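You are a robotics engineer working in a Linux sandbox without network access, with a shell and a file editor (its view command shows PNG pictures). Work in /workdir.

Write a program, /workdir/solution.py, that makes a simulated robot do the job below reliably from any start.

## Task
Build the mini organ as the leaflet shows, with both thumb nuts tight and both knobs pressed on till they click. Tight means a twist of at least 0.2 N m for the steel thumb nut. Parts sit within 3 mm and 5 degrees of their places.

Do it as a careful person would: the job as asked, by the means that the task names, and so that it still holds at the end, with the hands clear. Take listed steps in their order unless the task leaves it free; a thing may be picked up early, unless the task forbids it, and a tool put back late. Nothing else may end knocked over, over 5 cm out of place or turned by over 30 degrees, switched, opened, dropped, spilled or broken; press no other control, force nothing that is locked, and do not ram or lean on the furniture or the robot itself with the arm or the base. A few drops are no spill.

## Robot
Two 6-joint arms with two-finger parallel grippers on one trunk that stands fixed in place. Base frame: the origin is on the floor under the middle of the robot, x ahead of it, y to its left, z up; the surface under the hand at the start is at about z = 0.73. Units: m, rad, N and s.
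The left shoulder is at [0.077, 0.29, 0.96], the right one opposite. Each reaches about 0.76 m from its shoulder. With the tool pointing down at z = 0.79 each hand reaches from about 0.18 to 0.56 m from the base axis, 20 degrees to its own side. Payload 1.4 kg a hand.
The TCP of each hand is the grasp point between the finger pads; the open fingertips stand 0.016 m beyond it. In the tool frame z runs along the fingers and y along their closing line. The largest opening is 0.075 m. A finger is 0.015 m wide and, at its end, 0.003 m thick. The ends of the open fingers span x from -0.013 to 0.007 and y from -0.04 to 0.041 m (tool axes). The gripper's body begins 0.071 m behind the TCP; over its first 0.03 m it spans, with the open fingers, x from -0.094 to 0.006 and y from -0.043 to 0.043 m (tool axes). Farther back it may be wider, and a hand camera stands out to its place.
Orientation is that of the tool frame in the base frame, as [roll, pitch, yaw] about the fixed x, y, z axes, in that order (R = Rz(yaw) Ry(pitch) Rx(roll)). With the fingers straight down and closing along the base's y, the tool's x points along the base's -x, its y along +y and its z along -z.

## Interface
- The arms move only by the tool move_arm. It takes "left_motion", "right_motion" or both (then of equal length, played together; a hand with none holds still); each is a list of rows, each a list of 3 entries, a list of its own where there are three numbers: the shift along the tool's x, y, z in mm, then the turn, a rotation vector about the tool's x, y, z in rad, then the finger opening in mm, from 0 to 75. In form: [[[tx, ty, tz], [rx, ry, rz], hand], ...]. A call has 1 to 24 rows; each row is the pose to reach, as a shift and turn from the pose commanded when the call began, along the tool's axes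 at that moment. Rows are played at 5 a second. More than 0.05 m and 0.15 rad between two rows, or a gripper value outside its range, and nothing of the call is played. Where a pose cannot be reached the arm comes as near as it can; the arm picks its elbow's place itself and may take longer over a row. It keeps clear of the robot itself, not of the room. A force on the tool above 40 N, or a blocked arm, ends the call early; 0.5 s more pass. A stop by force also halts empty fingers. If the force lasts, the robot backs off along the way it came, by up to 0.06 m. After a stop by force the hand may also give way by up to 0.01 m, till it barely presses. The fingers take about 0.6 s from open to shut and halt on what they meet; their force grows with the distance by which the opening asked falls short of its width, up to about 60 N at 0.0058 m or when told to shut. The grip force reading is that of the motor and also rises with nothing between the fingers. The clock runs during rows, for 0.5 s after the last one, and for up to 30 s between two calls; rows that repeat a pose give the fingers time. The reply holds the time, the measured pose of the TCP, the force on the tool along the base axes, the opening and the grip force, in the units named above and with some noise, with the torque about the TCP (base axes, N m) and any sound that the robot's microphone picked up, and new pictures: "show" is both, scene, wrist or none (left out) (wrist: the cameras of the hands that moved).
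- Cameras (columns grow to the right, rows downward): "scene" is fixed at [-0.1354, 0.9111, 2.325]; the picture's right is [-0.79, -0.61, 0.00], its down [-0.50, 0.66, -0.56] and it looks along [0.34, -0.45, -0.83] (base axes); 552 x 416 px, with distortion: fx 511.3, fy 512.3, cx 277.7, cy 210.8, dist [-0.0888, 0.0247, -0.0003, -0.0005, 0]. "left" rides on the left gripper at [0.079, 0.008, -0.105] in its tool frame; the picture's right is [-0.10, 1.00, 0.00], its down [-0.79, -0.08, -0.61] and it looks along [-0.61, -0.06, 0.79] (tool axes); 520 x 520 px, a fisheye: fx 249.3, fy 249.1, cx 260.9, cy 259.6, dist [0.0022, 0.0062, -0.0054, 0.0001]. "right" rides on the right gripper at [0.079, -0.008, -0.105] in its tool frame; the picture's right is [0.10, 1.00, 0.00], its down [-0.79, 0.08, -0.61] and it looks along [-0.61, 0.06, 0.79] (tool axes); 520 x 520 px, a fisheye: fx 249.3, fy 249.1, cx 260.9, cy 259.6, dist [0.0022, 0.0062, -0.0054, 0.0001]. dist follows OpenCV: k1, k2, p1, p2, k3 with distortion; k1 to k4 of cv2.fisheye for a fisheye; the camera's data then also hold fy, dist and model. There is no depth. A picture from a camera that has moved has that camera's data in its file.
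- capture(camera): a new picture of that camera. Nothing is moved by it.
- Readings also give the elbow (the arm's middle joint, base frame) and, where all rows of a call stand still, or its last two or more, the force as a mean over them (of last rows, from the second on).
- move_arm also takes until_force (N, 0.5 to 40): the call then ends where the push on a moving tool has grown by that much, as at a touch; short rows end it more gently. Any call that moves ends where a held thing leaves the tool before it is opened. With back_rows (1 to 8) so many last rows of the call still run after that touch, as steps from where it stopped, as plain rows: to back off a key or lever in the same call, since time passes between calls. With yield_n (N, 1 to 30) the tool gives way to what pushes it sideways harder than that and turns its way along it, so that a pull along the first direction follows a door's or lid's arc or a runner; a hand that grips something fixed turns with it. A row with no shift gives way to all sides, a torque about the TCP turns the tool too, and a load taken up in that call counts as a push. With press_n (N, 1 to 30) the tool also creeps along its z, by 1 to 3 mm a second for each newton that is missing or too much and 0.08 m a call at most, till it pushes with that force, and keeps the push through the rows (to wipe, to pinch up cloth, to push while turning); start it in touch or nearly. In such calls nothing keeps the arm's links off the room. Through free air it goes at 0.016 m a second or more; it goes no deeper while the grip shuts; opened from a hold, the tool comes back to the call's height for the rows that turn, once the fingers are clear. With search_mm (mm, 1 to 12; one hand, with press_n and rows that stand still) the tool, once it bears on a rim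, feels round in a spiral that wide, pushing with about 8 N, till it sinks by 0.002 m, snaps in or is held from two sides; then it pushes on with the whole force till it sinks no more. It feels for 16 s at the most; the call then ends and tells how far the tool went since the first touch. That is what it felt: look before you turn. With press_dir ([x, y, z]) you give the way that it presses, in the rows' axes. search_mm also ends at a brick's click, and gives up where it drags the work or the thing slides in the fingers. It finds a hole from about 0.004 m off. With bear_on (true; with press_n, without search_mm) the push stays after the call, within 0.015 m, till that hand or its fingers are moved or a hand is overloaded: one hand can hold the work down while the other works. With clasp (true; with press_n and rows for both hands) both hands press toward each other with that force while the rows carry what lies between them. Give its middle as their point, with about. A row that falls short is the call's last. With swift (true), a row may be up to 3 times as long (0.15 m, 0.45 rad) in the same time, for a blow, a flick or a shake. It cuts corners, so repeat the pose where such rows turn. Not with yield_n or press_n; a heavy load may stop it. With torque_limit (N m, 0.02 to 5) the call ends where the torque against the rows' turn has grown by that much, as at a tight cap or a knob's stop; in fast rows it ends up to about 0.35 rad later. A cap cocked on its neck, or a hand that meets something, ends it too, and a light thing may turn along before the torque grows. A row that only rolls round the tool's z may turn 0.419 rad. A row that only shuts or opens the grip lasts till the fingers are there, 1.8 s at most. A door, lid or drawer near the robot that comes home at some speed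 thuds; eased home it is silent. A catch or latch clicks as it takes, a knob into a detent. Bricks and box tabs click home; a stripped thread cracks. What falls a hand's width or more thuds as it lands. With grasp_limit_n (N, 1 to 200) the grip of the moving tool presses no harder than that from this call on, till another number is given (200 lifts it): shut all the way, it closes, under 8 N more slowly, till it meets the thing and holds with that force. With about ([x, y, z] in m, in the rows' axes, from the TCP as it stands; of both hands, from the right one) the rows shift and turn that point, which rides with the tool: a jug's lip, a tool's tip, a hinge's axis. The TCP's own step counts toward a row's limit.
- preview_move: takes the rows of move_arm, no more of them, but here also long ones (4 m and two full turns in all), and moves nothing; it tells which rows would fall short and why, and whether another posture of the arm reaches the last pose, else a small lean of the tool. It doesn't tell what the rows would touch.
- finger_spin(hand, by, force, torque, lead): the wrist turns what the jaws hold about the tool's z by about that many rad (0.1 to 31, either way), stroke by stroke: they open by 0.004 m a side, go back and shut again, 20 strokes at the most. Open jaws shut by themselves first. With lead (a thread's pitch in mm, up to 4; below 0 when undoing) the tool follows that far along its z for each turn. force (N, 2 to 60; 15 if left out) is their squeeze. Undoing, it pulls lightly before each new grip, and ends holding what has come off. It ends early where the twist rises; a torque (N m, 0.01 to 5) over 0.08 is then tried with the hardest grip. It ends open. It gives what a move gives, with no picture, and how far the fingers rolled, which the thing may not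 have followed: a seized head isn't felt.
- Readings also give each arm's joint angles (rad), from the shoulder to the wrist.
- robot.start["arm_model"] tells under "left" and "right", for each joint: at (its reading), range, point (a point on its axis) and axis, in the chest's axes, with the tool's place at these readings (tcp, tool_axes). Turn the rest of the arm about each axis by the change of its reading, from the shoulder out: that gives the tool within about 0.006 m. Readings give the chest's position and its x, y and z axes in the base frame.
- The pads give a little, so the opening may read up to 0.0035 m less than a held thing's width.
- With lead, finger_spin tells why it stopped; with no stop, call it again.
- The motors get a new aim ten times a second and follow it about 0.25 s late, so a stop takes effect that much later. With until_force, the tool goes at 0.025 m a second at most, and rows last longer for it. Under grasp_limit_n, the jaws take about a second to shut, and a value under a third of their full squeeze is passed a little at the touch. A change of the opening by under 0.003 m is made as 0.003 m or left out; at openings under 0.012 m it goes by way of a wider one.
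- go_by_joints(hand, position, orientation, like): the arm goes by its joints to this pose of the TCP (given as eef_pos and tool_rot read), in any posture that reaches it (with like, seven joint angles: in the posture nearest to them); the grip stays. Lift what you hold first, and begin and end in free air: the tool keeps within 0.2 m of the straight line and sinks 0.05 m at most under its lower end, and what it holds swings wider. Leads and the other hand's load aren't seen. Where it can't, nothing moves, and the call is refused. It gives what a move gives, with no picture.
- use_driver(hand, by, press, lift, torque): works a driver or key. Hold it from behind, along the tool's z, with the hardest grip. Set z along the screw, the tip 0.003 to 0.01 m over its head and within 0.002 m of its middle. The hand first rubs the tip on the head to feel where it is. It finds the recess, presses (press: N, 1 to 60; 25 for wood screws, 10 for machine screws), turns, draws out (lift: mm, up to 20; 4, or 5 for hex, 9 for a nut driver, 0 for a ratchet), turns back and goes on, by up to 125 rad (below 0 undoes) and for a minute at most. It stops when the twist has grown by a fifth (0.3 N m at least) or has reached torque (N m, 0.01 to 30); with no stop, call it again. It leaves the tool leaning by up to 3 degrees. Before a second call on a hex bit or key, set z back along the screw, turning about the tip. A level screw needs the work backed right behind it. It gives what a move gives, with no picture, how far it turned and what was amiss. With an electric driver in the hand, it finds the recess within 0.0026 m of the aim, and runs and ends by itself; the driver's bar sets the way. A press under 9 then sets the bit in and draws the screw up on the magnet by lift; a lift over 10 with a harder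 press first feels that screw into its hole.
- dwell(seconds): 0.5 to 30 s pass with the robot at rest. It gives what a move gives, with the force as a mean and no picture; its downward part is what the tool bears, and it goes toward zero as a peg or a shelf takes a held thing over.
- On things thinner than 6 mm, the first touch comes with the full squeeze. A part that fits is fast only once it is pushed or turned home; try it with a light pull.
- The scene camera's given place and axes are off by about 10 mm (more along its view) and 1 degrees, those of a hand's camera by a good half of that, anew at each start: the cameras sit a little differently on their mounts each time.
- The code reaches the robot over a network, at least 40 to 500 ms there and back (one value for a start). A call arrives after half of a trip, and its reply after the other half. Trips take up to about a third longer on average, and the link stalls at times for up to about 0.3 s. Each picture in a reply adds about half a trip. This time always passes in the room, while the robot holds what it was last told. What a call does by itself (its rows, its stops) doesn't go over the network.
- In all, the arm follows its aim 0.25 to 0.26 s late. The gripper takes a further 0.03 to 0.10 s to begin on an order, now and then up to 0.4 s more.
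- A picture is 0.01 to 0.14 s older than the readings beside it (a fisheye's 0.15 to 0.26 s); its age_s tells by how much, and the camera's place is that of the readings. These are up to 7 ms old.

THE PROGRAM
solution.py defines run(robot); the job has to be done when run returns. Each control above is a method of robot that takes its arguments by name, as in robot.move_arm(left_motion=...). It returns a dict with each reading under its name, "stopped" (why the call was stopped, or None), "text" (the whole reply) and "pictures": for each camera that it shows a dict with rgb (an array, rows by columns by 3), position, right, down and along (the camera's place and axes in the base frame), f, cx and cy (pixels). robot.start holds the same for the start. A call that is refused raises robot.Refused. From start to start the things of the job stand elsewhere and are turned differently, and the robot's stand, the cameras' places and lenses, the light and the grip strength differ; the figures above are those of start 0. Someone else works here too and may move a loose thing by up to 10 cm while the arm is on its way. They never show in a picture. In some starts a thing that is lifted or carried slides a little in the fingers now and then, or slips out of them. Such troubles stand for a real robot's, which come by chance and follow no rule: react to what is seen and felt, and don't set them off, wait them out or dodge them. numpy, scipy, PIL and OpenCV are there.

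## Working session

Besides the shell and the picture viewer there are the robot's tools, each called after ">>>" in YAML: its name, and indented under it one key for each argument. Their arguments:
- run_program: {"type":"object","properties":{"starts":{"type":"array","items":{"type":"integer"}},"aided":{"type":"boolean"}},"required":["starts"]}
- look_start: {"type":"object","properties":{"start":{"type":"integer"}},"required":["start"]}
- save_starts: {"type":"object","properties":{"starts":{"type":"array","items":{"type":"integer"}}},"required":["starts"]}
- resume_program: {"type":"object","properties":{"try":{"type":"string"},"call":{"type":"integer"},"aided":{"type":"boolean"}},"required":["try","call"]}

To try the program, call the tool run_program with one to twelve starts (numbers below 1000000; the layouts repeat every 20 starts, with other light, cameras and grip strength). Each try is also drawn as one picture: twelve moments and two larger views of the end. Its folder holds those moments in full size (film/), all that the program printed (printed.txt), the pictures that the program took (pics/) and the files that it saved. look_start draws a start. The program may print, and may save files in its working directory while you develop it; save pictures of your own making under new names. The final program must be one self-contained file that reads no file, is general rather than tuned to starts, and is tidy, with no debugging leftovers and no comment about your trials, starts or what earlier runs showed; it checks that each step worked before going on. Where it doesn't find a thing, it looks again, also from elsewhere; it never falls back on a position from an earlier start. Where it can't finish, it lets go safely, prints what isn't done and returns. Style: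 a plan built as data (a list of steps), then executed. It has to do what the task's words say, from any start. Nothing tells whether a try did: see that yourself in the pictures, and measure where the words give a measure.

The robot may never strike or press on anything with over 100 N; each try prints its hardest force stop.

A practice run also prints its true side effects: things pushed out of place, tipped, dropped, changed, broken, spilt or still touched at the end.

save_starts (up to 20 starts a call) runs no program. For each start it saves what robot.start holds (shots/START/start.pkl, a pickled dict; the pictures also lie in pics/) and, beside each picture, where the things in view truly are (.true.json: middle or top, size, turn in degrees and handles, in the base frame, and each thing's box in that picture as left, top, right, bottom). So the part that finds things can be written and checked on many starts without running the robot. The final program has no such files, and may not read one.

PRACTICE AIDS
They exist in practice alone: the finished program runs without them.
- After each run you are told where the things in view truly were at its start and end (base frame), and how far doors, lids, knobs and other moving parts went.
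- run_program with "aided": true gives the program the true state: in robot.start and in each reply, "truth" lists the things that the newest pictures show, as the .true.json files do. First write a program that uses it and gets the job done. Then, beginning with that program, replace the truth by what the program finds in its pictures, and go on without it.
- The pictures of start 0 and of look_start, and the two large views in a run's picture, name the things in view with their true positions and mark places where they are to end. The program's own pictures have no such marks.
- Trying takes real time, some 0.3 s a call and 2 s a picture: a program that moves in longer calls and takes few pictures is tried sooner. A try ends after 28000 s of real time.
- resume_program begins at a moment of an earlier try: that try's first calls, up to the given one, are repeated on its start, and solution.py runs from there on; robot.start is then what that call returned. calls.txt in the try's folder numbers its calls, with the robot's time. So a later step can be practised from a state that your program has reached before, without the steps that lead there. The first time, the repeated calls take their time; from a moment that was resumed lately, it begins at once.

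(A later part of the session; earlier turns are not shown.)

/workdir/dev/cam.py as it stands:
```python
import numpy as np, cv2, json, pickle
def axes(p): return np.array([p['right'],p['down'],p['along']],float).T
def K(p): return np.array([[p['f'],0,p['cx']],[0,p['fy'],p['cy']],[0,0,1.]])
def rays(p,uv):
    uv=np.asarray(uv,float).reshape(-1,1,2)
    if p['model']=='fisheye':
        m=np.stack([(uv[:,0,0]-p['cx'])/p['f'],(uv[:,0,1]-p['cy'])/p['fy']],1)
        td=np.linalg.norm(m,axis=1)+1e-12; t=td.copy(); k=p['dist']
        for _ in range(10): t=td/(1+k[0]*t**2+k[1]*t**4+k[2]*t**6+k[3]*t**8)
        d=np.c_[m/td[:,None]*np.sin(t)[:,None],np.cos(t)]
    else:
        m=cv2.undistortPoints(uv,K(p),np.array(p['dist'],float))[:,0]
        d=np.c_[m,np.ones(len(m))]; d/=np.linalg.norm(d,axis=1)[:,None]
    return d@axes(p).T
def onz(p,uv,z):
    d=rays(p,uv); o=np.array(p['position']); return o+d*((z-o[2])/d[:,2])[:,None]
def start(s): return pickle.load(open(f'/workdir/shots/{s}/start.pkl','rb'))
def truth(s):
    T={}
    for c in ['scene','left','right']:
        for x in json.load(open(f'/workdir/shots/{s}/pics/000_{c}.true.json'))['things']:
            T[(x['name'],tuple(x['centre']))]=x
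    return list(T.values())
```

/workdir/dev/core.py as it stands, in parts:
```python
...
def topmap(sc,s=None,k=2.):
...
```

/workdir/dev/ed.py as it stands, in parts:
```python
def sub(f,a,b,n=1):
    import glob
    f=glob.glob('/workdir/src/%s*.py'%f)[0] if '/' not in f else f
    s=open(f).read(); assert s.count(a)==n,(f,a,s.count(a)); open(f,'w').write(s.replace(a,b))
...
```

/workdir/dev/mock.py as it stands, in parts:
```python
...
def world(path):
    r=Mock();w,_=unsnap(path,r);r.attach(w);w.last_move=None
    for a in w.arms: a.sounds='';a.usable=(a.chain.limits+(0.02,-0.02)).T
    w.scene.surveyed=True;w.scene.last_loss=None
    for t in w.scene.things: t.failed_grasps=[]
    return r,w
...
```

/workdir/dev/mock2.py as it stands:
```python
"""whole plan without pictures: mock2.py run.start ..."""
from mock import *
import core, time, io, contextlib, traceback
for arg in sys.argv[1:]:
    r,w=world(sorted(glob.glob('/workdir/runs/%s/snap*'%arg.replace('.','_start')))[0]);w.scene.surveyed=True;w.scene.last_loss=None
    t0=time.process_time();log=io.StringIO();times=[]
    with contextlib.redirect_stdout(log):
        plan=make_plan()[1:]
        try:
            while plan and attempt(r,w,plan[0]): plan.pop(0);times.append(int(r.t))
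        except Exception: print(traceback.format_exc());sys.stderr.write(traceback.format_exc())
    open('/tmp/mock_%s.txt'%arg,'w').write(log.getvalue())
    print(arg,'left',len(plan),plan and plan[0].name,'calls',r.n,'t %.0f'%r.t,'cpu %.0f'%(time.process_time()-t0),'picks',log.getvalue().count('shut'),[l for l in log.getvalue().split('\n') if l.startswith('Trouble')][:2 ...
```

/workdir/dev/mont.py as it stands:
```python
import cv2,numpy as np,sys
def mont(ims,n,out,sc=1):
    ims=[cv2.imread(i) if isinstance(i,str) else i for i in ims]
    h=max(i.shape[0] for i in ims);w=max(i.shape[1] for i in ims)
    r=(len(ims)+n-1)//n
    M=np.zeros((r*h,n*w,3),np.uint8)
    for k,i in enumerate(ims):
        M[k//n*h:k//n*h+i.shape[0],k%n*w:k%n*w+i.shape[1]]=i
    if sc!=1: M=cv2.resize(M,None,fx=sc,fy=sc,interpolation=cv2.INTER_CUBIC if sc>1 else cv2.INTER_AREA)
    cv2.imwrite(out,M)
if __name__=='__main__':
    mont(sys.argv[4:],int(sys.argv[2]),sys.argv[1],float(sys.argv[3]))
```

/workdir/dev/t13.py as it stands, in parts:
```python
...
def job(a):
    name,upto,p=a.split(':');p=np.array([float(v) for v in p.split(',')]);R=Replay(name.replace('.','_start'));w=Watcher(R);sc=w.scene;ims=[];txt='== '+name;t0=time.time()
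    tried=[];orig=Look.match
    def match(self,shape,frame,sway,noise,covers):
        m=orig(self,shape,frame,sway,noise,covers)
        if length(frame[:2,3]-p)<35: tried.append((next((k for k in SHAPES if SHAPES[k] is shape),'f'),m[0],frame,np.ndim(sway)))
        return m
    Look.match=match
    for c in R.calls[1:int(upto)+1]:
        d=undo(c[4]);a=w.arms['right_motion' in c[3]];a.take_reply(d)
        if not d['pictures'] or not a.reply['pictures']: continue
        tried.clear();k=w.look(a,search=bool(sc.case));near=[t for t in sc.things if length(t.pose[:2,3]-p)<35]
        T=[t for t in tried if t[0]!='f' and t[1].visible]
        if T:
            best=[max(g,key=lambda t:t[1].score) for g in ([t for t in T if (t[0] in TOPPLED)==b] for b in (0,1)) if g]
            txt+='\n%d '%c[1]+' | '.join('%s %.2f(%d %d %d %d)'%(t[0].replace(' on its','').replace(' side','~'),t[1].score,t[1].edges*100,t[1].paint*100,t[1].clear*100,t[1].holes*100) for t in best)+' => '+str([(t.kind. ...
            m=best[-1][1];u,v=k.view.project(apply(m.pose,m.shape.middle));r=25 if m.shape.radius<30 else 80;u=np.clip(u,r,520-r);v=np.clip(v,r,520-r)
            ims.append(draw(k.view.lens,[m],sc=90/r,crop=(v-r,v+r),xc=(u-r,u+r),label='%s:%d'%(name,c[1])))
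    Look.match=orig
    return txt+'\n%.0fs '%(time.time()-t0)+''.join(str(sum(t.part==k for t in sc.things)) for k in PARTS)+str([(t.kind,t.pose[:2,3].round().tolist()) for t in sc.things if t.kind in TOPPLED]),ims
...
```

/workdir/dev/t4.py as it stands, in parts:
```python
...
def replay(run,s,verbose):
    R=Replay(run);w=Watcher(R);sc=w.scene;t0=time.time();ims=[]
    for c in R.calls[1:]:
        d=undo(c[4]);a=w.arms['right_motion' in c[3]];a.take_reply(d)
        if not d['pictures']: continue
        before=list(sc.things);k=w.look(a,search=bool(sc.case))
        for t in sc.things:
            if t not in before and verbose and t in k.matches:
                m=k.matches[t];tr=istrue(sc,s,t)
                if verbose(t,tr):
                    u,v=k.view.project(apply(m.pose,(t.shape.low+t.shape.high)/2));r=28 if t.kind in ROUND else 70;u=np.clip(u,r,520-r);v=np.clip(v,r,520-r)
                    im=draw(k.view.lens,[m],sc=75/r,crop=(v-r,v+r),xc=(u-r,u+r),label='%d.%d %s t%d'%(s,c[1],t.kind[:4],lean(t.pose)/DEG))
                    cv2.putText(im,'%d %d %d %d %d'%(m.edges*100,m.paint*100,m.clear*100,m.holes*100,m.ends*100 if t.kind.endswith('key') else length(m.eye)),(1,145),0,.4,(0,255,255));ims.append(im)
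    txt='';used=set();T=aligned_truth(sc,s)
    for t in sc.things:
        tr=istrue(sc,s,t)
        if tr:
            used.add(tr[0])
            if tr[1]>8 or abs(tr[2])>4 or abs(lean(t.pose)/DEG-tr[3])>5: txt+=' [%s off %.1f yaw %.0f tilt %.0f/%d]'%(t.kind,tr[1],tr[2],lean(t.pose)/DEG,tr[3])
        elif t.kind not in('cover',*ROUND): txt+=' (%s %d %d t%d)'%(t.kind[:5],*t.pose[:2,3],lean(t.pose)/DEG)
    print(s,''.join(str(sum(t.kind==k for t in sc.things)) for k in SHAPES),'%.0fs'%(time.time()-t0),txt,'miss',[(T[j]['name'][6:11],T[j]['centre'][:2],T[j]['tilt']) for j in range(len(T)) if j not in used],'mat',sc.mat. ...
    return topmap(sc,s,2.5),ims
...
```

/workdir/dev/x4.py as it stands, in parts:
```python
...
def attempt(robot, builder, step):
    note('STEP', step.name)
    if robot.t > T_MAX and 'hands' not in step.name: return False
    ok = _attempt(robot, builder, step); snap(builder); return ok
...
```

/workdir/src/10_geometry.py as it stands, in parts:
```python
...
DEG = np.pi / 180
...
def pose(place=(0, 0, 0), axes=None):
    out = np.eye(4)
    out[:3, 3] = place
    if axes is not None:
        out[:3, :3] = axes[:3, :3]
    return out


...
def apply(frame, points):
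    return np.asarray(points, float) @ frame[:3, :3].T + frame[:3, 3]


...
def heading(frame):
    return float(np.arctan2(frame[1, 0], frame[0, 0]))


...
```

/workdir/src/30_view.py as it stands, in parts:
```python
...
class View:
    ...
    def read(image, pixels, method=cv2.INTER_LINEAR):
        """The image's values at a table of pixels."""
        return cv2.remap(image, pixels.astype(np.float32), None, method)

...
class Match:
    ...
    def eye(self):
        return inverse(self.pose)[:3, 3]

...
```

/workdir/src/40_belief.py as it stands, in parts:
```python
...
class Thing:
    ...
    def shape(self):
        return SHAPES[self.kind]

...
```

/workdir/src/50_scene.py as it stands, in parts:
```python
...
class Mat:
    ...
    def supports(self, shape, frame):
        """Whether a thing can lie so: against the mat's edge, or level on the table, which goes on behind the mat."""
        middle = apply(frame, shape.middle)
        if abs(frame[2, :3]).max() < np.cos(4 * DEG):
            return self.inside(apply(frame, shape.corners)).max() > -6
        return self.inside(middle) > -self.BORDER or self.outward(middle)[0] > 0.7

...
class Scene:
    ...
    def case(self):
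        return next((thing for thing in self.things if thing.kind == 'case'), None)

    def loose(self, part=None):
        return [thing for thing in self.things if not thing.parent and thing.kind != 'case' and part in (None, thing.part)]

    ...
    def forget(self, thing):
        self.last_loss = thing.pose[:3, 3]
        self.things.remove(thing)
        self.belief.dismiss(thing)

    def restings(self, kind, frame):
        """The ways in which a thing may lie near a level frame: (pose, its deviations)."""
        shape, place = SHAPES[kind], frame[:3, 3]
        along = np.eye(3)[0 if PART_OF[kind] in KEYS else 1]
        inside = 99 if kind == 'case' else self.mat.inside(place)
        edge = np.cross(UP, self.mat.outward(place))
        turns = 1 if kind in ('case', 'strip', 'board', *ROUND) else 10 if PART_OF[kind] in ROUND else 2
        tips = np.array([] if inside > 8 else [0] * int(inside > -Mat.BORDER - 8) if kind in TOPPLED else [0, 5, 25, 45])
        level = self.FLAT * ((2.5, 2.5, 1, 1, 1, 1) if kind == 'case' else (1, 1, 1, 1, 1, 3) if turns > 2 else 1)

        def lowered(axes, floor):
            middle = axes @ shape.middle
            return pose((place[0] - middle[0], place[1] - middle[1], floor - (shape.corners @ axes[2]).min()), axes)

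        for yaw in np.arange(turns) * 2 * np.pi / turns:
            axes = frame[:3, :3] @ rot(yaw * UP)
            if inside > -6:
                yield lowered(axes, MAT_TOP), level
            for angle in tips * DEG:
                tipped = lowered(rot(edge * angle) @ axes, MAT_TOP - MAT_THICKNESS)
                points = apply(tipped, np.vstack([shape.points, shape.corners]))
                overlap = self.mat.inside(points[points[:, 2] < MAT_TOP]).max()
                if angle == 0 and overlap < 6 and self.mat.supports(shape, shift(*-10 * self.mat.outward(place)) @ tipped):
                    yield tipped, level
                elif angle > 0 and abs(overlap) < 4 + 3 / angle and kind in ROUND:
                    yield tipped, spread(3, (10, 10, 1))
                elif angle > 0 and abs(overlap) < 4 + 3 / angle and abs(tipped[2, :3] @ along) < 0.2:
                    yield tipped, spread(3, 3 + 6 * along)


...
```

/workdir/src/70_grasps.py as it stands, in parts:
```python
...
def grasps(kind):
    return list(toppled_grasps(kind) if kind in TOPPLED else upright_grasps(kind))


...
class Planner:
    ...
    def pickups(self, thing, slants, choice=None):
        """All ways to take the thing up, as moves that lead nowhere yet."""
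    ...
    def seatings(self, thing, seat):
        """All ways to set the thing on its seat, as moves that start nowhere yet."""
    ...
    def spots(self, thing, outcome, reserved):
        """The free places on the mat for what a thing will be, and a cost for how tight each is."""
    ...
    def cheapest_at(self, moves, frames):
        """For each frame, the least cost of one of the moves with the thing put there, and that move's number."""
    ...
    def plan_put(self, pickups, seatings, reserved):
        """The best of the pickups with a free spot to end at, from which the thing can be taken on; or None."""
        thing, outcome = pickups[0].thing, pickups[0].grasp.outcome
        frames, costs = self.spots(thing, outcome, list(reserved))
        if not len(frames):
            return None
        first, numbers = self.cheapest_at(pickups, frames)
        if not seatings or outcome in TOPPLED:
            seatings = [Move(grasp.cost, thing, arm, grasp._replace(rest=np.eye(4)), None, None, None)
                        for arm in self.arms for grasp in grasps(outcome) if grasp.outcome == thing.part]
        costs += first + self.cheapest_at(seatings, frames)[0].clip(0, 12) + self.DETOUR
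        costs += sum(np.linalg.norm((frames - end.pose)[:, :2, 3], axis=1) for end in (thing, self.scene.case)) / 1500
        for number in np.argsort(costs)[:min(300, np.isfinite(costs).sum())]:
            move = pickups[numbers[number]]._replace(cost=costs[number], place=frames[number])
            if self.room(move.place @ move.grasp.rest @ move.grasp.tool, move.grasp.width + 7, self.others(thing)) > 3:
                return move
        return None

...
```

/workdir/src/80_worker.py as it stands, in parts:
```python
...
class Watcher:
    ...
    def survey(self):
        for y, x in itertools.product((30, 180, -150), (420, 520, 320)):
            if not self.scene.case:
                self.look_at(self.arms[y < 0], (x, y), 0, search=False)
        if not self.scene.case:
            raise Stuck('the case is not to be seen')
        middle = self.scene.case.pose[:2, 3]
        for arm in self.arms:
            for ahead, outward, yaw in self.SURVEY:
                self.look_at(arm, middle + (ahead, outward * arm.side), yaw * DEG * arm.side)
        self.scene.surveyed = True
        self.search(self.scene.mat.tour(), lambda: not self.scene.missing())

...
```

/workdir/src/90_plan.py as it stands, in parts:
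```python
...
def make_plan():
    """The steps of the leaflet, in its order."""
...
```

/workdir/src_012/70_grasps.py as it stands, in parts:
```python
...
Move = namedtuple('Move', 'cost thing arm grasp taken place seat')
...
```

```bash
cd /workdir/dev; grep -n "PLAN\|RAKE\|handy\|FAILED" /tmp/mock_011.2.txt | cut -c1-140 | head -40; grep -n "things\|search" ../runs/012_start6/notes.txt | head -20 | cut -c1-150
```

```text
1:handy [406.7  -8.7] from [536.7  21.3]
2:PLAN ('strip', [385.0, 7.0], 'right', 'cost 4.1', [0.0, 0.0, 1.0], 'pitch 5', [480.0, -332.0])
12:PLAN ('board', [505.0, -224.0], 'right', 'cost 1.3', [0.0, 0.0, 9.0], 'pitch 20', False)
20:PLAN ('strip', [480.0, -333.0], 'right', 'cost 0.0', [0.0, 0.0, 1.0], 'pitch 5', False)
29:handy [409.  -10.3] from [409.  -10.3]
30:PLAN ('C/F key', [411.0, 202.0], 'left', 'cost 1.2', [-8.0, 3.0, 10.0], 'pitch 5', False)
39:PLAN ('C/F key', [587.0, 258.0], 'left', 'cost 0.7', [-12.0, 3.0, 6.0], 'pitch 20', False)
48:PLAN ('D/G/A key', [411.0, 258.0], 'left', 'cost 0.0', [-12.0, 0.0, 4.0], 'pitch 5', False)
57:PLAN ('D/G/A key', [587.0, 314.0], 'left', 'cost 0.7', [-12.0, 0.0, 6.0], 'pitch 20', False)
67:PLAN ('D/G/A key', [587.0, 202.0], 'left', 'cost 0.7', [-12.0, 0.0, 6.0], 'pitch 20', False)
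76:PLAN ('E/B key', [417.0, 313.0], 'left', 'cost 3.3', [-12.0, -3.0, 5.0], 'pitch 10', [408.0, 232.0])
81:PLAN ('E/B key', [407.0, 231.0], 'left', 'cost 1.2', [-8.0, -3.0, 10.0], 'pitch 5', False)
91:PLAN ('E/B key', [586.0, 427.0], 'left', 'cost 0.8', [-12.0, -3.0, 6.0], 'pitch 20', False)
100:PLAN ('high C key', [586.0, 370.0], 'left', 'cost 14.5', [-12.0, 0.0, 6.0], 'pitch 20', [504.0, 184.0])
105:PLAN ('high C key', [503.0, 184.0], 'left', 'cost 14.2', [-12.0, 0.0, 4.0], 'pitch 5', [504.0, 184.0])
110:PLAN ('high C key', [504.0, 184.0], 'left', 'cost 14.2', [-12.0, 0.0, 4.0], 'pitch 5', [504.0, 184.0])
115:PLAN ('high C key', [504.0, 184.0], 'left', 'cost 14.2', [-12.0, 0.0, 4.0], 'pitch 5', [504.0, 184.0])
120:PLAN ('high C key', [503.0, 185.0], 'left', 'cost 14.2', [-12.0, 0.0, 4.0], 'pitch 5', [504.0, 184.0])
125:PLAN ('high C key', [505.0, 185.0], 'left', 'cost 14.2', [-12.0, 0.0, 4.0], 'pitch 5', [504.0, 184.0])
130:PLAN ('high C key', [503.0, 185.0], 'left', 'cost 14.2', [-12.0, 0.0, 4.0], 'pitch 5', [504.0, 184.0])
135:PLAN ('high C key', [504.0, 185.0], 'left', 'cost 14.2', [-12.0, 0.0, 4.0], 'pitch 5', [504.0, 184.0])
140:PLAN ('high C key', [503.0, 184.0], 'left', 'cost 14.2', [-12.0, 0.0, 4.0], 'pitch 5', [504.0, 184.0])
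145:PLAN ('high C key', [504.0, 184.0], 'left', 'cost 14.2', [-12.0, 0.0, 4.0], 'pitch 5', [504.0, 184.0])
152:PLAN ('high C key', [503.0, 185.0], 'left', 'cost 14.2', [-12.0, 0.0, 4.0], 'pitch 5', [504.0, 184.0])
157:PLAN ('high C key', [505.0, 184.0], 'left', 'cost 14.2', [-12.0, 0.0, 4.0], 'pitch 5', [504.0, 184.0])
162:PLAN ('high C key', [503.0, 185.0], 'left', 'cost 14.2', [-12.0, 0.0, 4.0], 'pitch 5', [504.0, 184.0])
167:PLAN ('high C key', [504.0, 185.0], 'left', 'cost 14.2', [-12.0, 0.0, 4.0], 'pitch 5', [504.0, 184.0])
172:PLAN ('high C key', [503.0, 184.0], 'left', 'cost 14.2', [-12.0, 0.0, 4.0], 'pitch 5', [504.0, 184.0])
177:PLAN ('high C key', [504.0, 184.0], 'left', 'cost 14.2', [-12.0, 0.0, 4.0], 'pitch 5', [504.0, 184.0])
182:PLAN ('high C key', [503.0, 185.0], 'left', 'cost 14.2', [-12.0, 0.0, 4.0], 'pitch 5', [504.0, 184.0])
187:PLAN ('high C key', [505.0, 184.0], 'left', 'cost 14.2', [-12.0, 0.0, 4.0], 'pitch 5', [504.0, 184.0])
192:PLAN ('high C key', [503.0, 185.0], 'left', 'cost 14.2', [-12.0, 0.0, 4.0], 'pitch 5', [504.0, 184.0])
197:PLAN ('high C key', [504.0, 185.0], 'left', 'cost 14.2', [-12.0, 0.0, 4.0], 'pitch 5', [504.0, 184.0])
204:PLAN ('high C key', [503.0, 184.0], 'left', 'cost 14.2', [-12.0, 0.0, 4.0], 'pitch 5', [504.0, 184.0])
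209:PLAN ('high C key', [504.0, 184.0], 'left', 'cost 14.2', [-12.0, 0.0, 4.0], 'pitch 5', [504.0, 184.0])
214:PLAN ('high C key', [503.0, 185.0], 'left', 'cost 14.2', [-12.0, 0.0, 4.0], 'pitch 5', [504.0, 184.0])
219:PLAN ('high C key', [505.0, 184.0], 'left', 'cost 14.2', [-12.0, 0.0, 4.0], 'pitch 5', [504.0, 184.0])
224:PLAN ('high C key', [503.0, 185.0], 'left', 'cost 14.2', [-12.0, 0.0, 4.0], 'pitch 5', [504.0, 184.0])
229:PLAN ('high C key', [504.0, 185.0], 'left', 'cost 14.2', [-12.0, 0.0, 4.0], 'pitch 5', [504.0, 184.0])
234:PLAN ('high C key', [503.0, 184.0], 'left', 'cost 14.2', [-12.0, 0.0, 4.0], 'pitch 5', [504.0, 184.0])
1:  2     7 things + ['case'] - []
2:  3    11 things + ['C/F key', 'C/F key', 'D/G/A key', 'D/G/A key', 'strip'] - []
3:  4    16 things + ['D/G/A key', 'knob'] - []
4:  5    23 things + ['E/B key', 'D/G/A key', 'nut'] - []
5:  6    27 things + ['high C key'] - []
6:  7    31 things + ['E/B key'] - []
7: 10    44 things + ['cover', 'board', 'black key', 'black key'] - []
8: 11    48 things + ['black key'] - []
9: 12    52 things + ['black key', 'black key', 'knob'] - []
10: 15    64 search [548.2 332.5 738. ] ['nut']
11: 17    71 search [394.3 334.2 738. ] ['nut']
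12: 18    74 search [240.5 335.8 738. ] ['nut']
13: 19    78 search [ 539.2 -494.5  738. ] ['nut']
14: 21    84 search [ 385.4 -492.9  738. ] ['nut']
15: 22    88 search [ 231.6 -491.2  738. ] ['nut']
16: 23    91 search [544.6   1.7 738. ] ['nut']
17: 25    99 search [236.9   5.  738. ] ['nut']
18: 26   102 things + [] - ['D/G/A key']
19: 26   102 search [546.4 167.1 738. ] ['nut']
20: 27   107 search [238.7 170.4 738. ] ['nut']
```

```bash
cd /workdir/dev; cat > m3.py <<'E'
from mock import *
import io,contextlib
r,w=world(sorted(glob.glob('/workdir/runs/011_start2/snap*'))[0])
plan=make_plan()[1:]
with contextlib.redirect_stdout(io.StringIO()):
    while 'high C' not in plan[0].name: attempt(r,w,plan.pop(0))
t=w.scene.loose('high C key')[0];p=w.planner;seat=plan[0].arguments[1]
S=p.seatings(t,seat)
d=lambda m:(m.arm.name,round(m.cost,1),apply(m.grasp.tool,(0,0,16)).round().tolist(),round(np.arcsin(-m.grasp.tool[2,0])/DEG),round(heading(m.grasp.tool)/DEG))
for m in sorted(S,key=lambda m:m.cost)[:14]: print(d(m))
fr,c=p.spots(t,t.kind,[]);P=p.pickups(t,p.SLANTS[:1])
a=p.cheapest_at(P,fr)[0];b=p.cheapest_at(S,fr)[0]
print(len(fr),np.isfinite(a).sum(),np.isfinite(b).sum(),np.isfinite(a+b).sum(), {m.arm.name for m in S})
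print('put',fr[np.isfinite(a)][:,:2,3].min(0),fr[np.isfinite(a)][:,:2,3].max(0));print('take',fr[np.isfinite(b)][:,:2,3].min(0),fr[np.isfinite(b)][:,:2,3].max(0))
im=topmap(w.scene);o=w.scene.case.pose[:3,3]
for f,x,y in zip(fr,a,b):
    q=(int((575-f[1,3]+o[1])/2),int((320-f[0,3]+o[0])/2))
    if np.isfinite(x): cv2.circle(im,q,1,(255,0,0),-1)
    if np.isfinite(y): cv2.circle(im,q,3,(0,0,255),1)
cv2.imwrite('v/a.png',im);print(w.scene.mat.frame[:2,3],w.scene.mat.half)
E
python m3.py
```

```text
('right', np.float64(1.0), [-8.0, 0.0, 10.0], 5, 180)
('right', np.float64(1.1), [-8.0, 0.0, 10.0], 0, 180)
('right', np.float64(1.2), [-8.0, 0.0, 10.0], 10, 180)
('right', np.float64(2.1), [-8.0, 0.0, 10.0], -10, 180)
5064 2115 371 2 {'right'}
put [348. -92.] [612. 424.]
take [ 408. -344.] [552. -68.]
[496.  22.] [438. 176.]
```

View /workdir/dev/v/a.png

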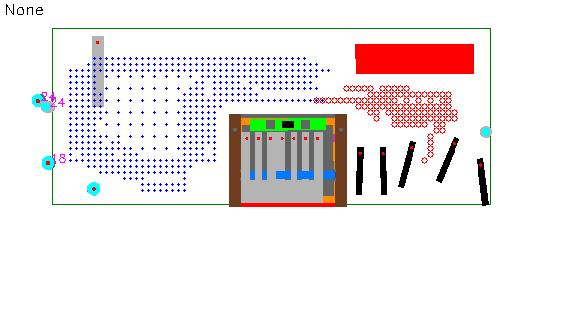

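```bash
cd /workdir/dev; cat ed.py; python - <<'E'
from ed import *
sub('70',"""        costs += first + self.cheapest_at(seatings, frames)[0].clip(0, 12) + self.DETOUR
""","""        relays = [Move(grasp.cost + 2 * self.DETOUR, thing, arm, grasp._replace(rest=np.eye(4)), None, None, None)
                  for arm in {move.arm for move in seatings} - {move.arm for move in pickups} for grasp in grasps(outcome)]
        costs += first + self.cheapest_at(seatings + relays, frames)[0].clip(0, 14) + self.DETOUR
""")
E
python mock2.py 011.2;  grep "PLAN\|RAKE\|handy\|FAILED" /tmp/mock_011.2.txt | cut -c1-140 | tail -n +14
```

```text
def sub(f,a,b,n=1):
    import glob
    f=glob.glob('/workdir/src/%s*.py'%f)[0] if '/' not in f else f
    s=open(f).read(); assert s.count(a)==n,(f,a,s.count(a)); open(f,'w').write(s.replace(a,b))
def between(f,a,b,new):
    import glob
    f=glob.glob('/workdir/src/%s*.py'%f)[0] if '/' not in f else f
    s=open(f).read(); assert s.count(a)==1,(f,a,s.count(a)); i=s.index(a); j=s.index(b,i+1) if b else len(s); open(f,'w').write(s[:i]+new+s[j:])
011.2 left 0 [] calls 389 t 1019 cpu 35 picks 27 []
PLAN ('high C key', [586.0, 370.0], 'left', 'cost 7.8', [-12.0, 0.0, 6.0], 'pitch 20', [432.0, 160.0])
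PLAN ('high C key', [431.0, 160.0], 'right', 'cost 5.1', [-12.0, 0.0, 8.0], 'pitch 45', [504.0, -248.0])
PLAN ('high C key', [503.0, -247.0], 'right', 'cost 1.2', [-8.0, 0.0, 10.0], 'pitch 5', False)
PLAN ('black key', [402.0, -248.0], 'right', 'cost 0.9', [0.0, 0.0, 19.0], 'pitch 20', False)
PLAN ('black key', [388.0, -201.0], 'right', 'cost 0.7', [0.0, 0.0, 19.0], 'pitch 20', False)
PLAN ('black key', [388.0, -153.0], 'right', 'cost 0.3', [0.0, 0.0, 18.0], 'pitch 10', False)
PLAN ('black key', [410.0, -330.0], 'right', 'cost 0.1', [0.0, 0.0, 18.0], 'pitch 5', False)
PLAN ('black key', [366.0, -399.0], 'right', 'cost 0.0', [0.0, 0.0, 18.0], 'pitch 5', False)
PLAN None
PLAN None
RAKE [ 462.1 -264.1]
PLAN ('knob', [466.0, -406.0], 'right', 'cost 2.7', [0.0, 0.0, 4.0], 'pitch 0', [360.0, -176.0])
PLAN ('cover', [462.0, -264.0], 'right', 'cost 1.6', [0.0, 0.0, 4.0], 'pitch 20', False)
PLAN ('nut', [352.0, 378.0], 'left', 'cost 0.0', [0.0, 0.0, 4.0], 'pitch 0', False)
PLAN ('nut', [404.0, 465.0], 'left', 'cost 7.0', [0.0, 0.0, 7.0], 'pitch 30', [408.0, -176.0])
PLAN ('nut', [407.0, -177.0], 'right', 'cost 0.0', [0.0, 0.0, 4.0], 'pitch 0', False)
PLAN ('knob', [517.0, 467.0], 'left', 'cost 4.8', [0.0, 0.0, 5.0], 'pitch -10', False)
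PLAN ('knob', [359.0, -177.0], 'right', 'cost 1.9', [0.0, 0.0, 4.0], 'pitch 0', False)
```

```bash
cd /workdir/dev; python - <<'E'
import cam
for s in (6,16,17):
    print(s,[(t['name'][:14],[round(v*1000) for v in t['centre']],t['tilt']) for t in cam.truth(s) if 'nut' in t['name'] or 'knob' in t['name'] or t['tilt']>3 or 'case' in t['name']])
E
grep -c . ../runs/012_start6/notes.txt; grep "things\|STUCK\|PLAN" ../runs/012_start6/notes.txt | tail -n +10 | cut -c1-150; cat w.py | head -20
```

```text
6 [('mini organ cas', [435, -77, 769], 0)]
16 [('mini organ cas', [397, -21, 769], 0)]
17 [('mini organ cas', [485, 73, 769], 0)]
585
 26   102 things + [] - ['D/G/A key']
 49   176 PLAN ('strip', [277.0, -79.0], 'right', 'cost 3.5', [0.0, 0.0, 1.0], 'pitch 5', [324.0, -452.0])
 72   232 PLAN ('cover', [504.0, -366.0], 'right', 'cost 0.4', [0.0, 0.0, 3.0], 'pitch 5', False)
 92   273 PLAN ('nut', [275.0, 311.0], 'left', 'cost 4.2', [0.0, 0.0, 4.0], 'pitch 0', [240.0, -32.0])
 97   282 PLAN ('nut', [275.0, 311.0], 'left', 'cost 5.2', [0.0, 0.0, 5.0], 'pitch 10', [240.0, -32.0])
107   308 PLAN ('nut', [237.0, -31.0], 'right', 'cost 0.1', [0.0, 0.0, 4.0], 'pitch 0', False)
114   330 things + [] - ['black key', 'black key']
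"""w.py run x,y[,z] radius count : crops of the nearest pictures of a place"""
from core import *
ims=[];a=sys.argv[1:]
while a:
    run,p,rad,cnt=a[0].replace('.','_start'),[float(v) for v in a[1].split(',')],int(a[2]),int(a[3]);name=a[0];a=a[4:]
    p=np.array((p+[742])[:3]);R=records(run);C={r[1]:r for r in R if r[0]=='call'};out=[]
    for r in R:
        if r[0]=='look':
            q=apply(inverse(r[4]['camera']),p);pic=C[r[1]][4]['pictures'][r[2]];v=View.__new__(View);v.lens=pic;u=v.project(q)
            hid=finger_shape(round(r[4]['gap']),1).hides(apply(inverse(r[4]['tool']),r[4]['camera'][:3,3]),apply(inverse(r[4]['tool']),p[None]),3)[0]
            if (u>15).all() and (u<505).all() and length(u-260)<270 and not hid: out.append((length(q),r[1],u,pic))
    for d,n,u,pic in sorted(out,key=lambda o:o[0])[:cnt]:
        rgb=cv2.imdecode(pic['rgb'],1)[...,::-1];im=cv2.getRectSubPix(np.ascontiguousarray(rgb),(2*rad,2*rad),tuple(map(float,u)))
        im=np.ascontiguousarray(cv2.resize((255*(im/255.)**.75).astype(np.uint8),(240,240),interpolation=cv2.INTER_CUBIC)[::-1,::-1]);cv2.putText(im,'%s:%d d%d'%(name,n,d),(2,12),0,.45,(0,255,255));ims.append(im)
mont(ims,6,'v/a.png')
```

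```bash
cd /workdir/dev; grep "things" ../runs/012_start6/notes.txt | cut -c1-150 | tail -4;  python w.py 012.6 350,340 70 4 012.6 480,340 70 2 012.6 300,-500 70 3 012.6 480,-500 70 3
```

```text
 11    48 things + ['black key'] - []
 12    52 things + ['black key', 'black key', 'knob'] - []
 26   102 things + [] - ['D/G/A key']
114   330 things + [] - ['black key', 'black key']
```

View /workdir/dev/v/a.png

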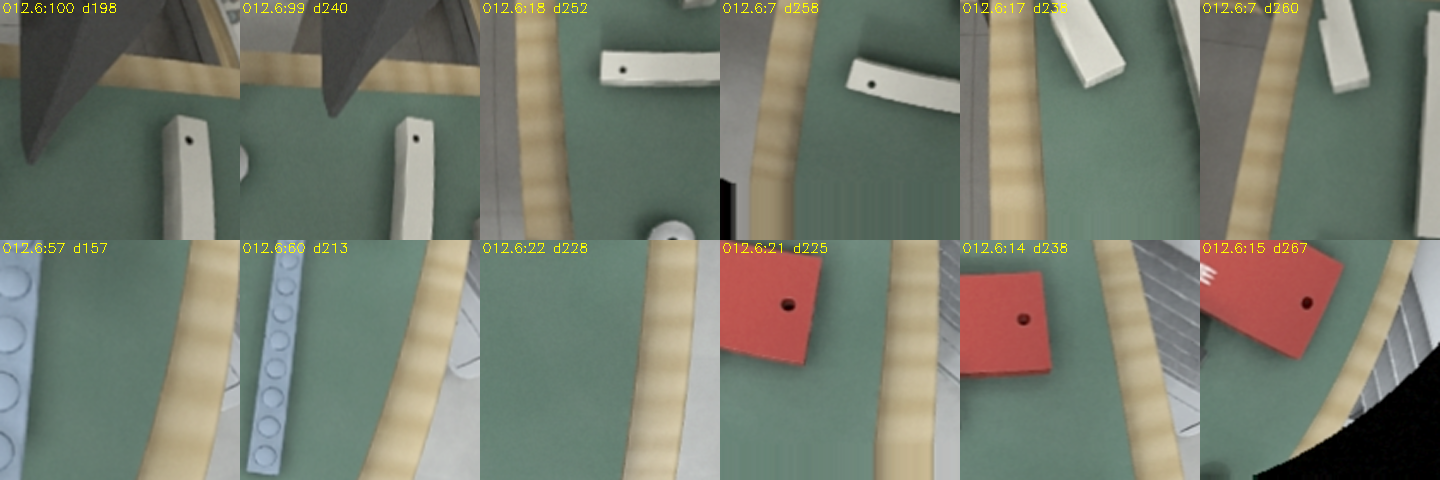

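```bash
cd /workdir/dev; sed -i 's/        before=list(sc.things);k=w.look(a,search=bool(sc.case))/        if c[1]>int(os.environ.get("UPTO",999)): break\n        sc.surveyed=c[1]>15;before=list(sc.things);k=w.look(a,search=bool(sc.case))/' t4.py; sed -i 's/tried.clear();k=w.look/sc.surveyed=c[1]>15;tried.clear();k=w.look/' t13.py; UPTO=24 python t4.py False 012_start6; python - <<'E'
import cv2,glob,numpy as np
f=sorted(glob.glob('/workdir/runs/012_start6/pics/*scene*.png'))[0]
a=cv2.resize(cv2.imread(f)[100:330,100:450],None,fx=2.5,fy=2.5,interpolation=cv2.INTER_CUBIC);b=cv2.imread('v/b.png')[:,:460]
o=np.full((a.shape[0],a.shape[1]+460,3),255,np.uint8);o[:,:a.shape[1]]=a;o[:b.shape[0],a.shape[1]:]=b;cv2.imwrite('v/a.png',o)
E
```

```text
6 11123215112000000000000 26s  miss [] mat [438. 179.]
```

View /workdir/dev/v/a.png

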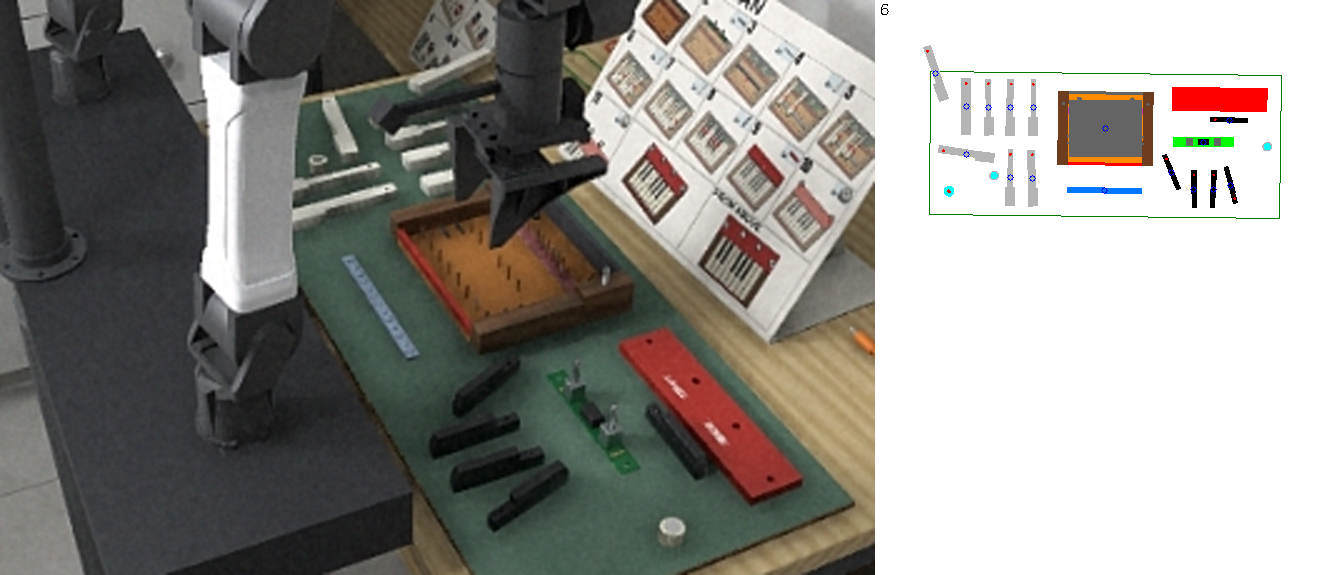

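```bash
cd /workdir/dev; python v.py -s 1.0 -n 3 -c 0,420,0,520 -r 012.6:5,7,8,17,19,27
```

```text
(no output)
```

View /workdir/dev/v/a.png

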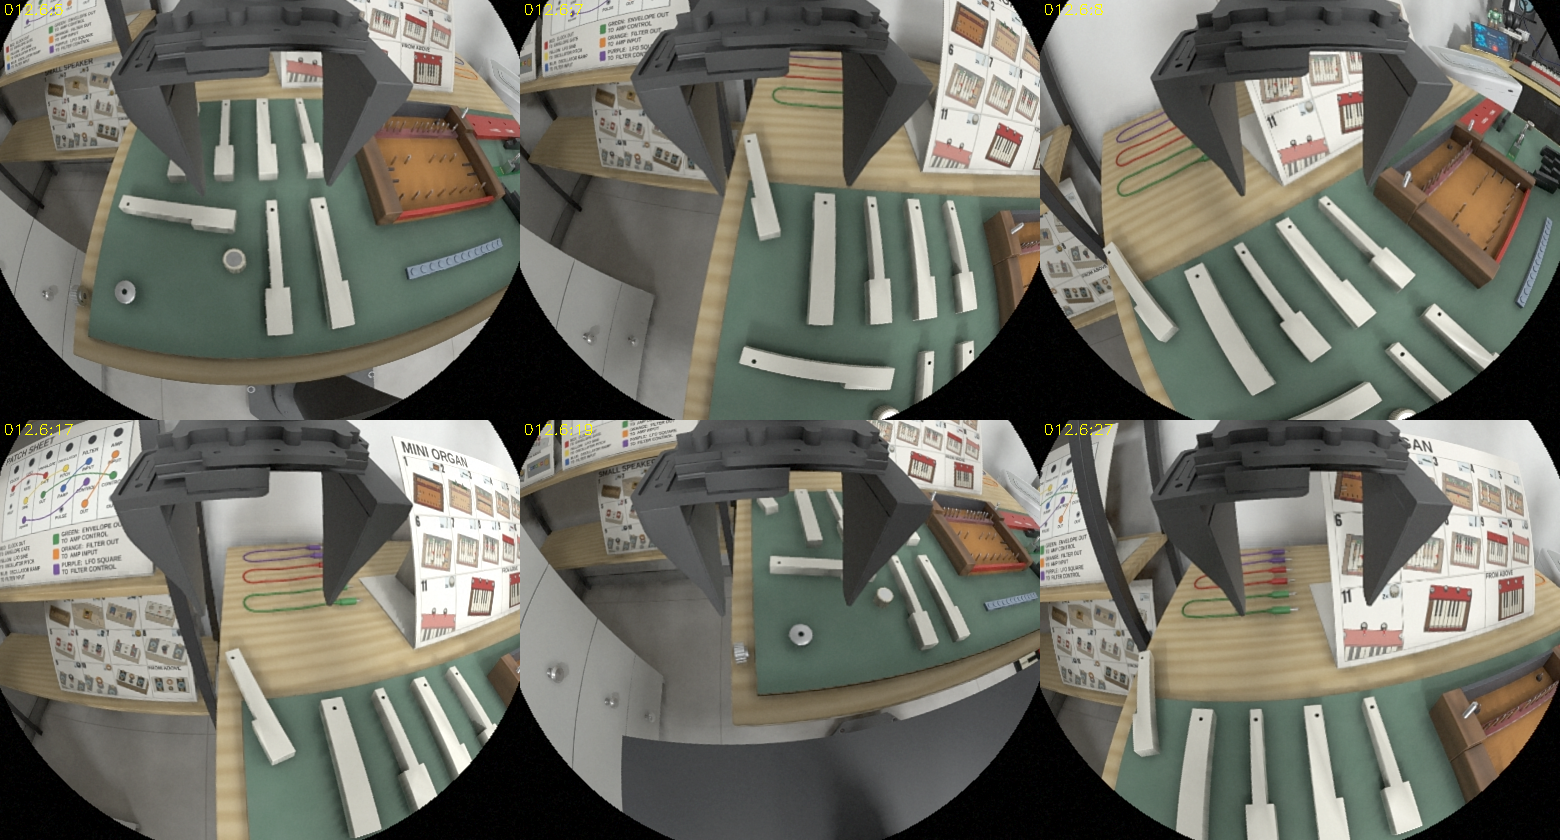

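```bash
cd /workdir/dev; python t13.py 012.6:20:268,385 012.18:18:427,542; cp v/a.png v/c.png; python w.py 012.6 268,385 30 6; cat ../src/20* | sed -n 60,148p
```

```text
== 012.6
18 knob 1.33(55 59 80 50) => []
19 nut 1.45(52 95 87 4) => []
24s 1123215122[]
== 012.18
6 D/G/A key 1.37(64 75 69 0) => []
17 C/F key 1.46(71 67 81 1) | D/G/A key right~ 1.75(82 89 80 50) => [('D/G/A key left~', 422, 544, 730, 4, 0)]
18 C/F key 1.48(67 91 69 2) | D/G/A key right~ 1.65(78 83 75 50) => [('D/G/A key left~', 422, 544, 730, 4, 0)]
29s 1123215122[('D/G/A key on its left side', [422.0, 544.0])]

def finger_solids(gap, tip):
    """Both fingers in the tool's frame, from levels of z, the range of x and the range of y beyond the gap."""
    levels = ((tip, 6.5, -5.6, -0.1, 2.65), (-12.5, 6, -28.4, 0.7, 7.4), (-53, 6.1, -66.4, 3.45, 23.8), (-62.3, 6.1, -66.4, 3.45, 23.8))
    return [Solid([(x, sign * (gap / 2 + y), level[0]) for level in pair for x in level[1:3] for y in level[3:]], 'finger')
            for sign in (1, -1) for pair in zip(levels, levels[1:])]


@lru_cache(maxsize=None)
def finger_shape(gap, side):
    """What a hand's camera sees of that hand: the fingers and the rack that drives one of them."""
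    return Shape(finger_solids(gap, 13) + [box((-30, 6.1), (side * (gap / 2 - 33.5), side * (gap / 2 + 24)), (-74, -63), None, False),
                                           box((-70, -22), (-46, 46), (-103, -63), None, False)], 2.)


@lru_cache(maxsize=None)
def gripper_shape(gap):
    """All of a hand that could run into something: fingers, body and camera."""
    return Shape(finger_solids(gap, FINGER_TIP) + [box((-95, 7), (-50, 50), (-150, -63), None),
                                                   box((58, 100), (-28, 28), (-128, -88), None)], 4.)


SHAPES = {
    'case': case_shape(),
    'board': board_shape(),
    'strip': Shape([box((-6.9, 6.9), (-92.5, 92.5), (0, 6), 'blue')]),
    **{kind: white_key_shape(*cuts) for kind, cuts in TAIL_CUTS.items()},
    'black key': black_key_shape(),
    'cover': cover_shape(),
    'nut': nut_shape(),
    'knob': Shape([post(0, 0, [(0, 10.75), (15.8, 10.75)], 'white', 32), post(0, 0, [(15.4, 7.7), (15.81, 7.7)], 'grey')]),
}
WHITE_KEYS = tuple(TAIL_CUTS)
KEYS = (*WHITE_KEYS, 'black key')
ROUND = ('nut', 'knob')


def toppled_frame(part, down):
    """The pose of a part that lies on the side that faces one way, in a level frame under it."""
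    corners, weight = SHAPES[part].corners, np.array([0, 0, 8.])
    planes = ConvexHull(corners).equations
    side = planes[np.argmin(planes[:, :3] @ down / (planes[:, :3] @ weight + planes[:, 3])), :3] if part in KEYS else down
    axes = turn(*unit(np.cross(UP, side)) * np.arccos(-side[2]))
    axes = turn(z=-heading(axes)) @ axes
    return shift(*-apply(axes, weight)[:2], -apply(axes, corners)[:, 2].min()) @ axes


def toppled_solids(part):
    """A part as it shows on its side: the underside is in sight, and the faces of round parts lie in shade."""
    if part == 'nut':
        crest = [(r * np.sin(angle), r * np.cos(angle)) for r in (12.2, 6.1) for angle in np.linspace(-1.1, 1.1, 7)]
        return [post(0, 0, [(0, 6), (3, 6)], None, 8, False), post(0, 0, [(3, 12), (14, 12)], None, 16, False), hole(0, 0, 0, 3), hole(0, 0, 14, 3),
                Solid([(x, y, z) for x, y in crest[:7] for z in (2.9, 14.1)], 'ribbed'), Solid([(x, y, z) for x, y in crest[7:] for z in (-0.1, 3)], 'ribbed')]
    if part == 'knob':
        return [post(0, 0, [(0.05, 10.75), (15.75, 10.75)], 'white', 32), post(0, 0, [(0, 10.6), (15.8, 10.6)], None, 16, False), hole(0, 0, 0, 3)]
    return SHAPES[part].solids + [hole(x, 0, 0, 2) for x in ((58.1, -51.9) if part in WHITE_KEYS else (34.7, -19.3))]


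# A part that lies on its side is a kind of thing of its own.
Toppled = namedtuple('Toppled', 'part frame')
TOPPLED = {f'{part} on its {name}': Toppled(part, toppled_frame(part, np.array([0, way, 0])))
           for parts, name, way in ((KEYS, 'left side', 1), (KEYS, 'right side', -1), (ROUND, 'side', -1)) for part in parts}
SHAPES.update({kind: Shape([solid.moved(frame) for solid in toppled_solids(part)], 1.5 if part in ROUND else 3.)
               for kind, (part, frame) in TOPPLED.items()})
PART_OF = {kind: TOPPLED[kind].part if kind in TOPPLED else kind for kind in SHAPES}
OBSTACLES = {**SHAPES, 'case': Shape(SHAPES['case'].solids + pin_rows(), 4.)}

PARTS = Counter({'board': 1, 'strip': 1, 'C/F key': 2, 'D/G/A key': 3, 'E/B key': 2, 'high C key': 1, 'black key': 5,
                 'cover': 1, 'nut': 2, 'knob': 2})

# How things are first noticed: the kinds that look alike, a paint, the heights at which it shows, the x and y
# ranges that it fills, how far outside of these the ground should show, and how much of it.
Patch = namedtuple('Patch', 'kinds paint heights xs ys margin ground')
PATCHES = [
    Patch(('case',), 'orange', (12,), (-84, 35), (-92, 92), 35, 0),
    Patch(('cover',), 'red', (2, 12), (-28, 28), (-116, 116), 8, 0.4),
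    Patch(WHITE_KEYS, 'pale', (5, 16), (-68, 68), (-4, 4), 13, 0.55),
    Patch(('strip',), 'blue', (6,), (-5, 5), (-90, 90), 9, 0.5),
    Patch(('board',), 'green', (1,), (-9, 9), (-73, 73), 7, 0.4),
    Patch(('black key',), 'black', (22,), (-44, 44), (-3, 3), 10, 0.5),
    Patch(('black key',), 'black', (8,), (-44, 44), (-9, 9), 10, 0.5),
    Patch(ROUND, 'pale', (12,), (-6, 6), (-6, 6), 12, 0.65),
]


def look_alikes(part):
    return next(patch.kinds for patch in PATCHES if part in patch.kinds)
```

View /workdir/dev/v/a.png

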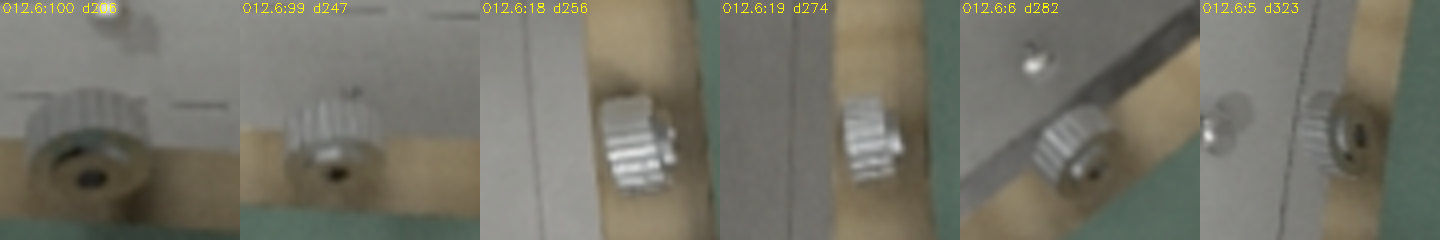

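```bash
cd /workdir/dev; UPTO=24 python t4.py "t.part in ROUND" 012_start6
```

```text
6 11123215112000000000000 28s  miss [] mat [438. 179.]
```

View /workdir/dev/v/a.png

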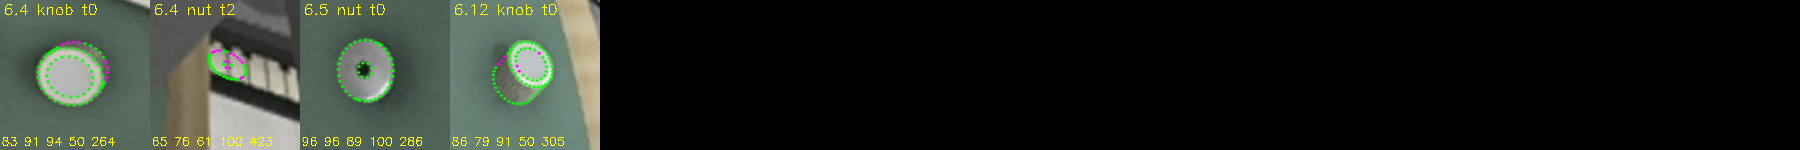

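```bash
cd /workdir/dev; python - <<'E'
from ed import *
sub('80',"""        self.scene.surveyed = True
""","""        self.scene.end_survey()
""")
sub('50',"""    def restings(self, kind, frame):""","""    def end_survey(self):
        \"\"\"Drops what was taken for a thing where, as the mat's outline now shows, none can lie.\"\"\"
        for thing in self.loose():
            if not self.mat.supports(thing.shape, thing.pose):
                self.forget(thing)
        self.last_loss, self.surveyed = None, True

    def restings(self, kind, frame):""")
for f in('t4.py','t13.py'):
    s=open(f).read();s=s.replace("sc.surveyed=c[1]>15;","c[1]>15 and not sc.surveyed and sc.end_survey();");open(f,'w').write(s)
E
python t13.py 012.6:20:268,385 012.9:20:237,520
```

```text
== 012.6
18 knob 1.33(55 59 80 50) => []
19 nut 1.45(52 95 87 4) => []
24s 1123215122[]
== 012.9
6 nut 1.39(60 93 64 0) => []
18 nut 1.56(55 92 92 48) => [('nut', 238, 513, 735, 72, 42)]
25s 1123215123[('knob on its side', [581.0, 234.0])]
```

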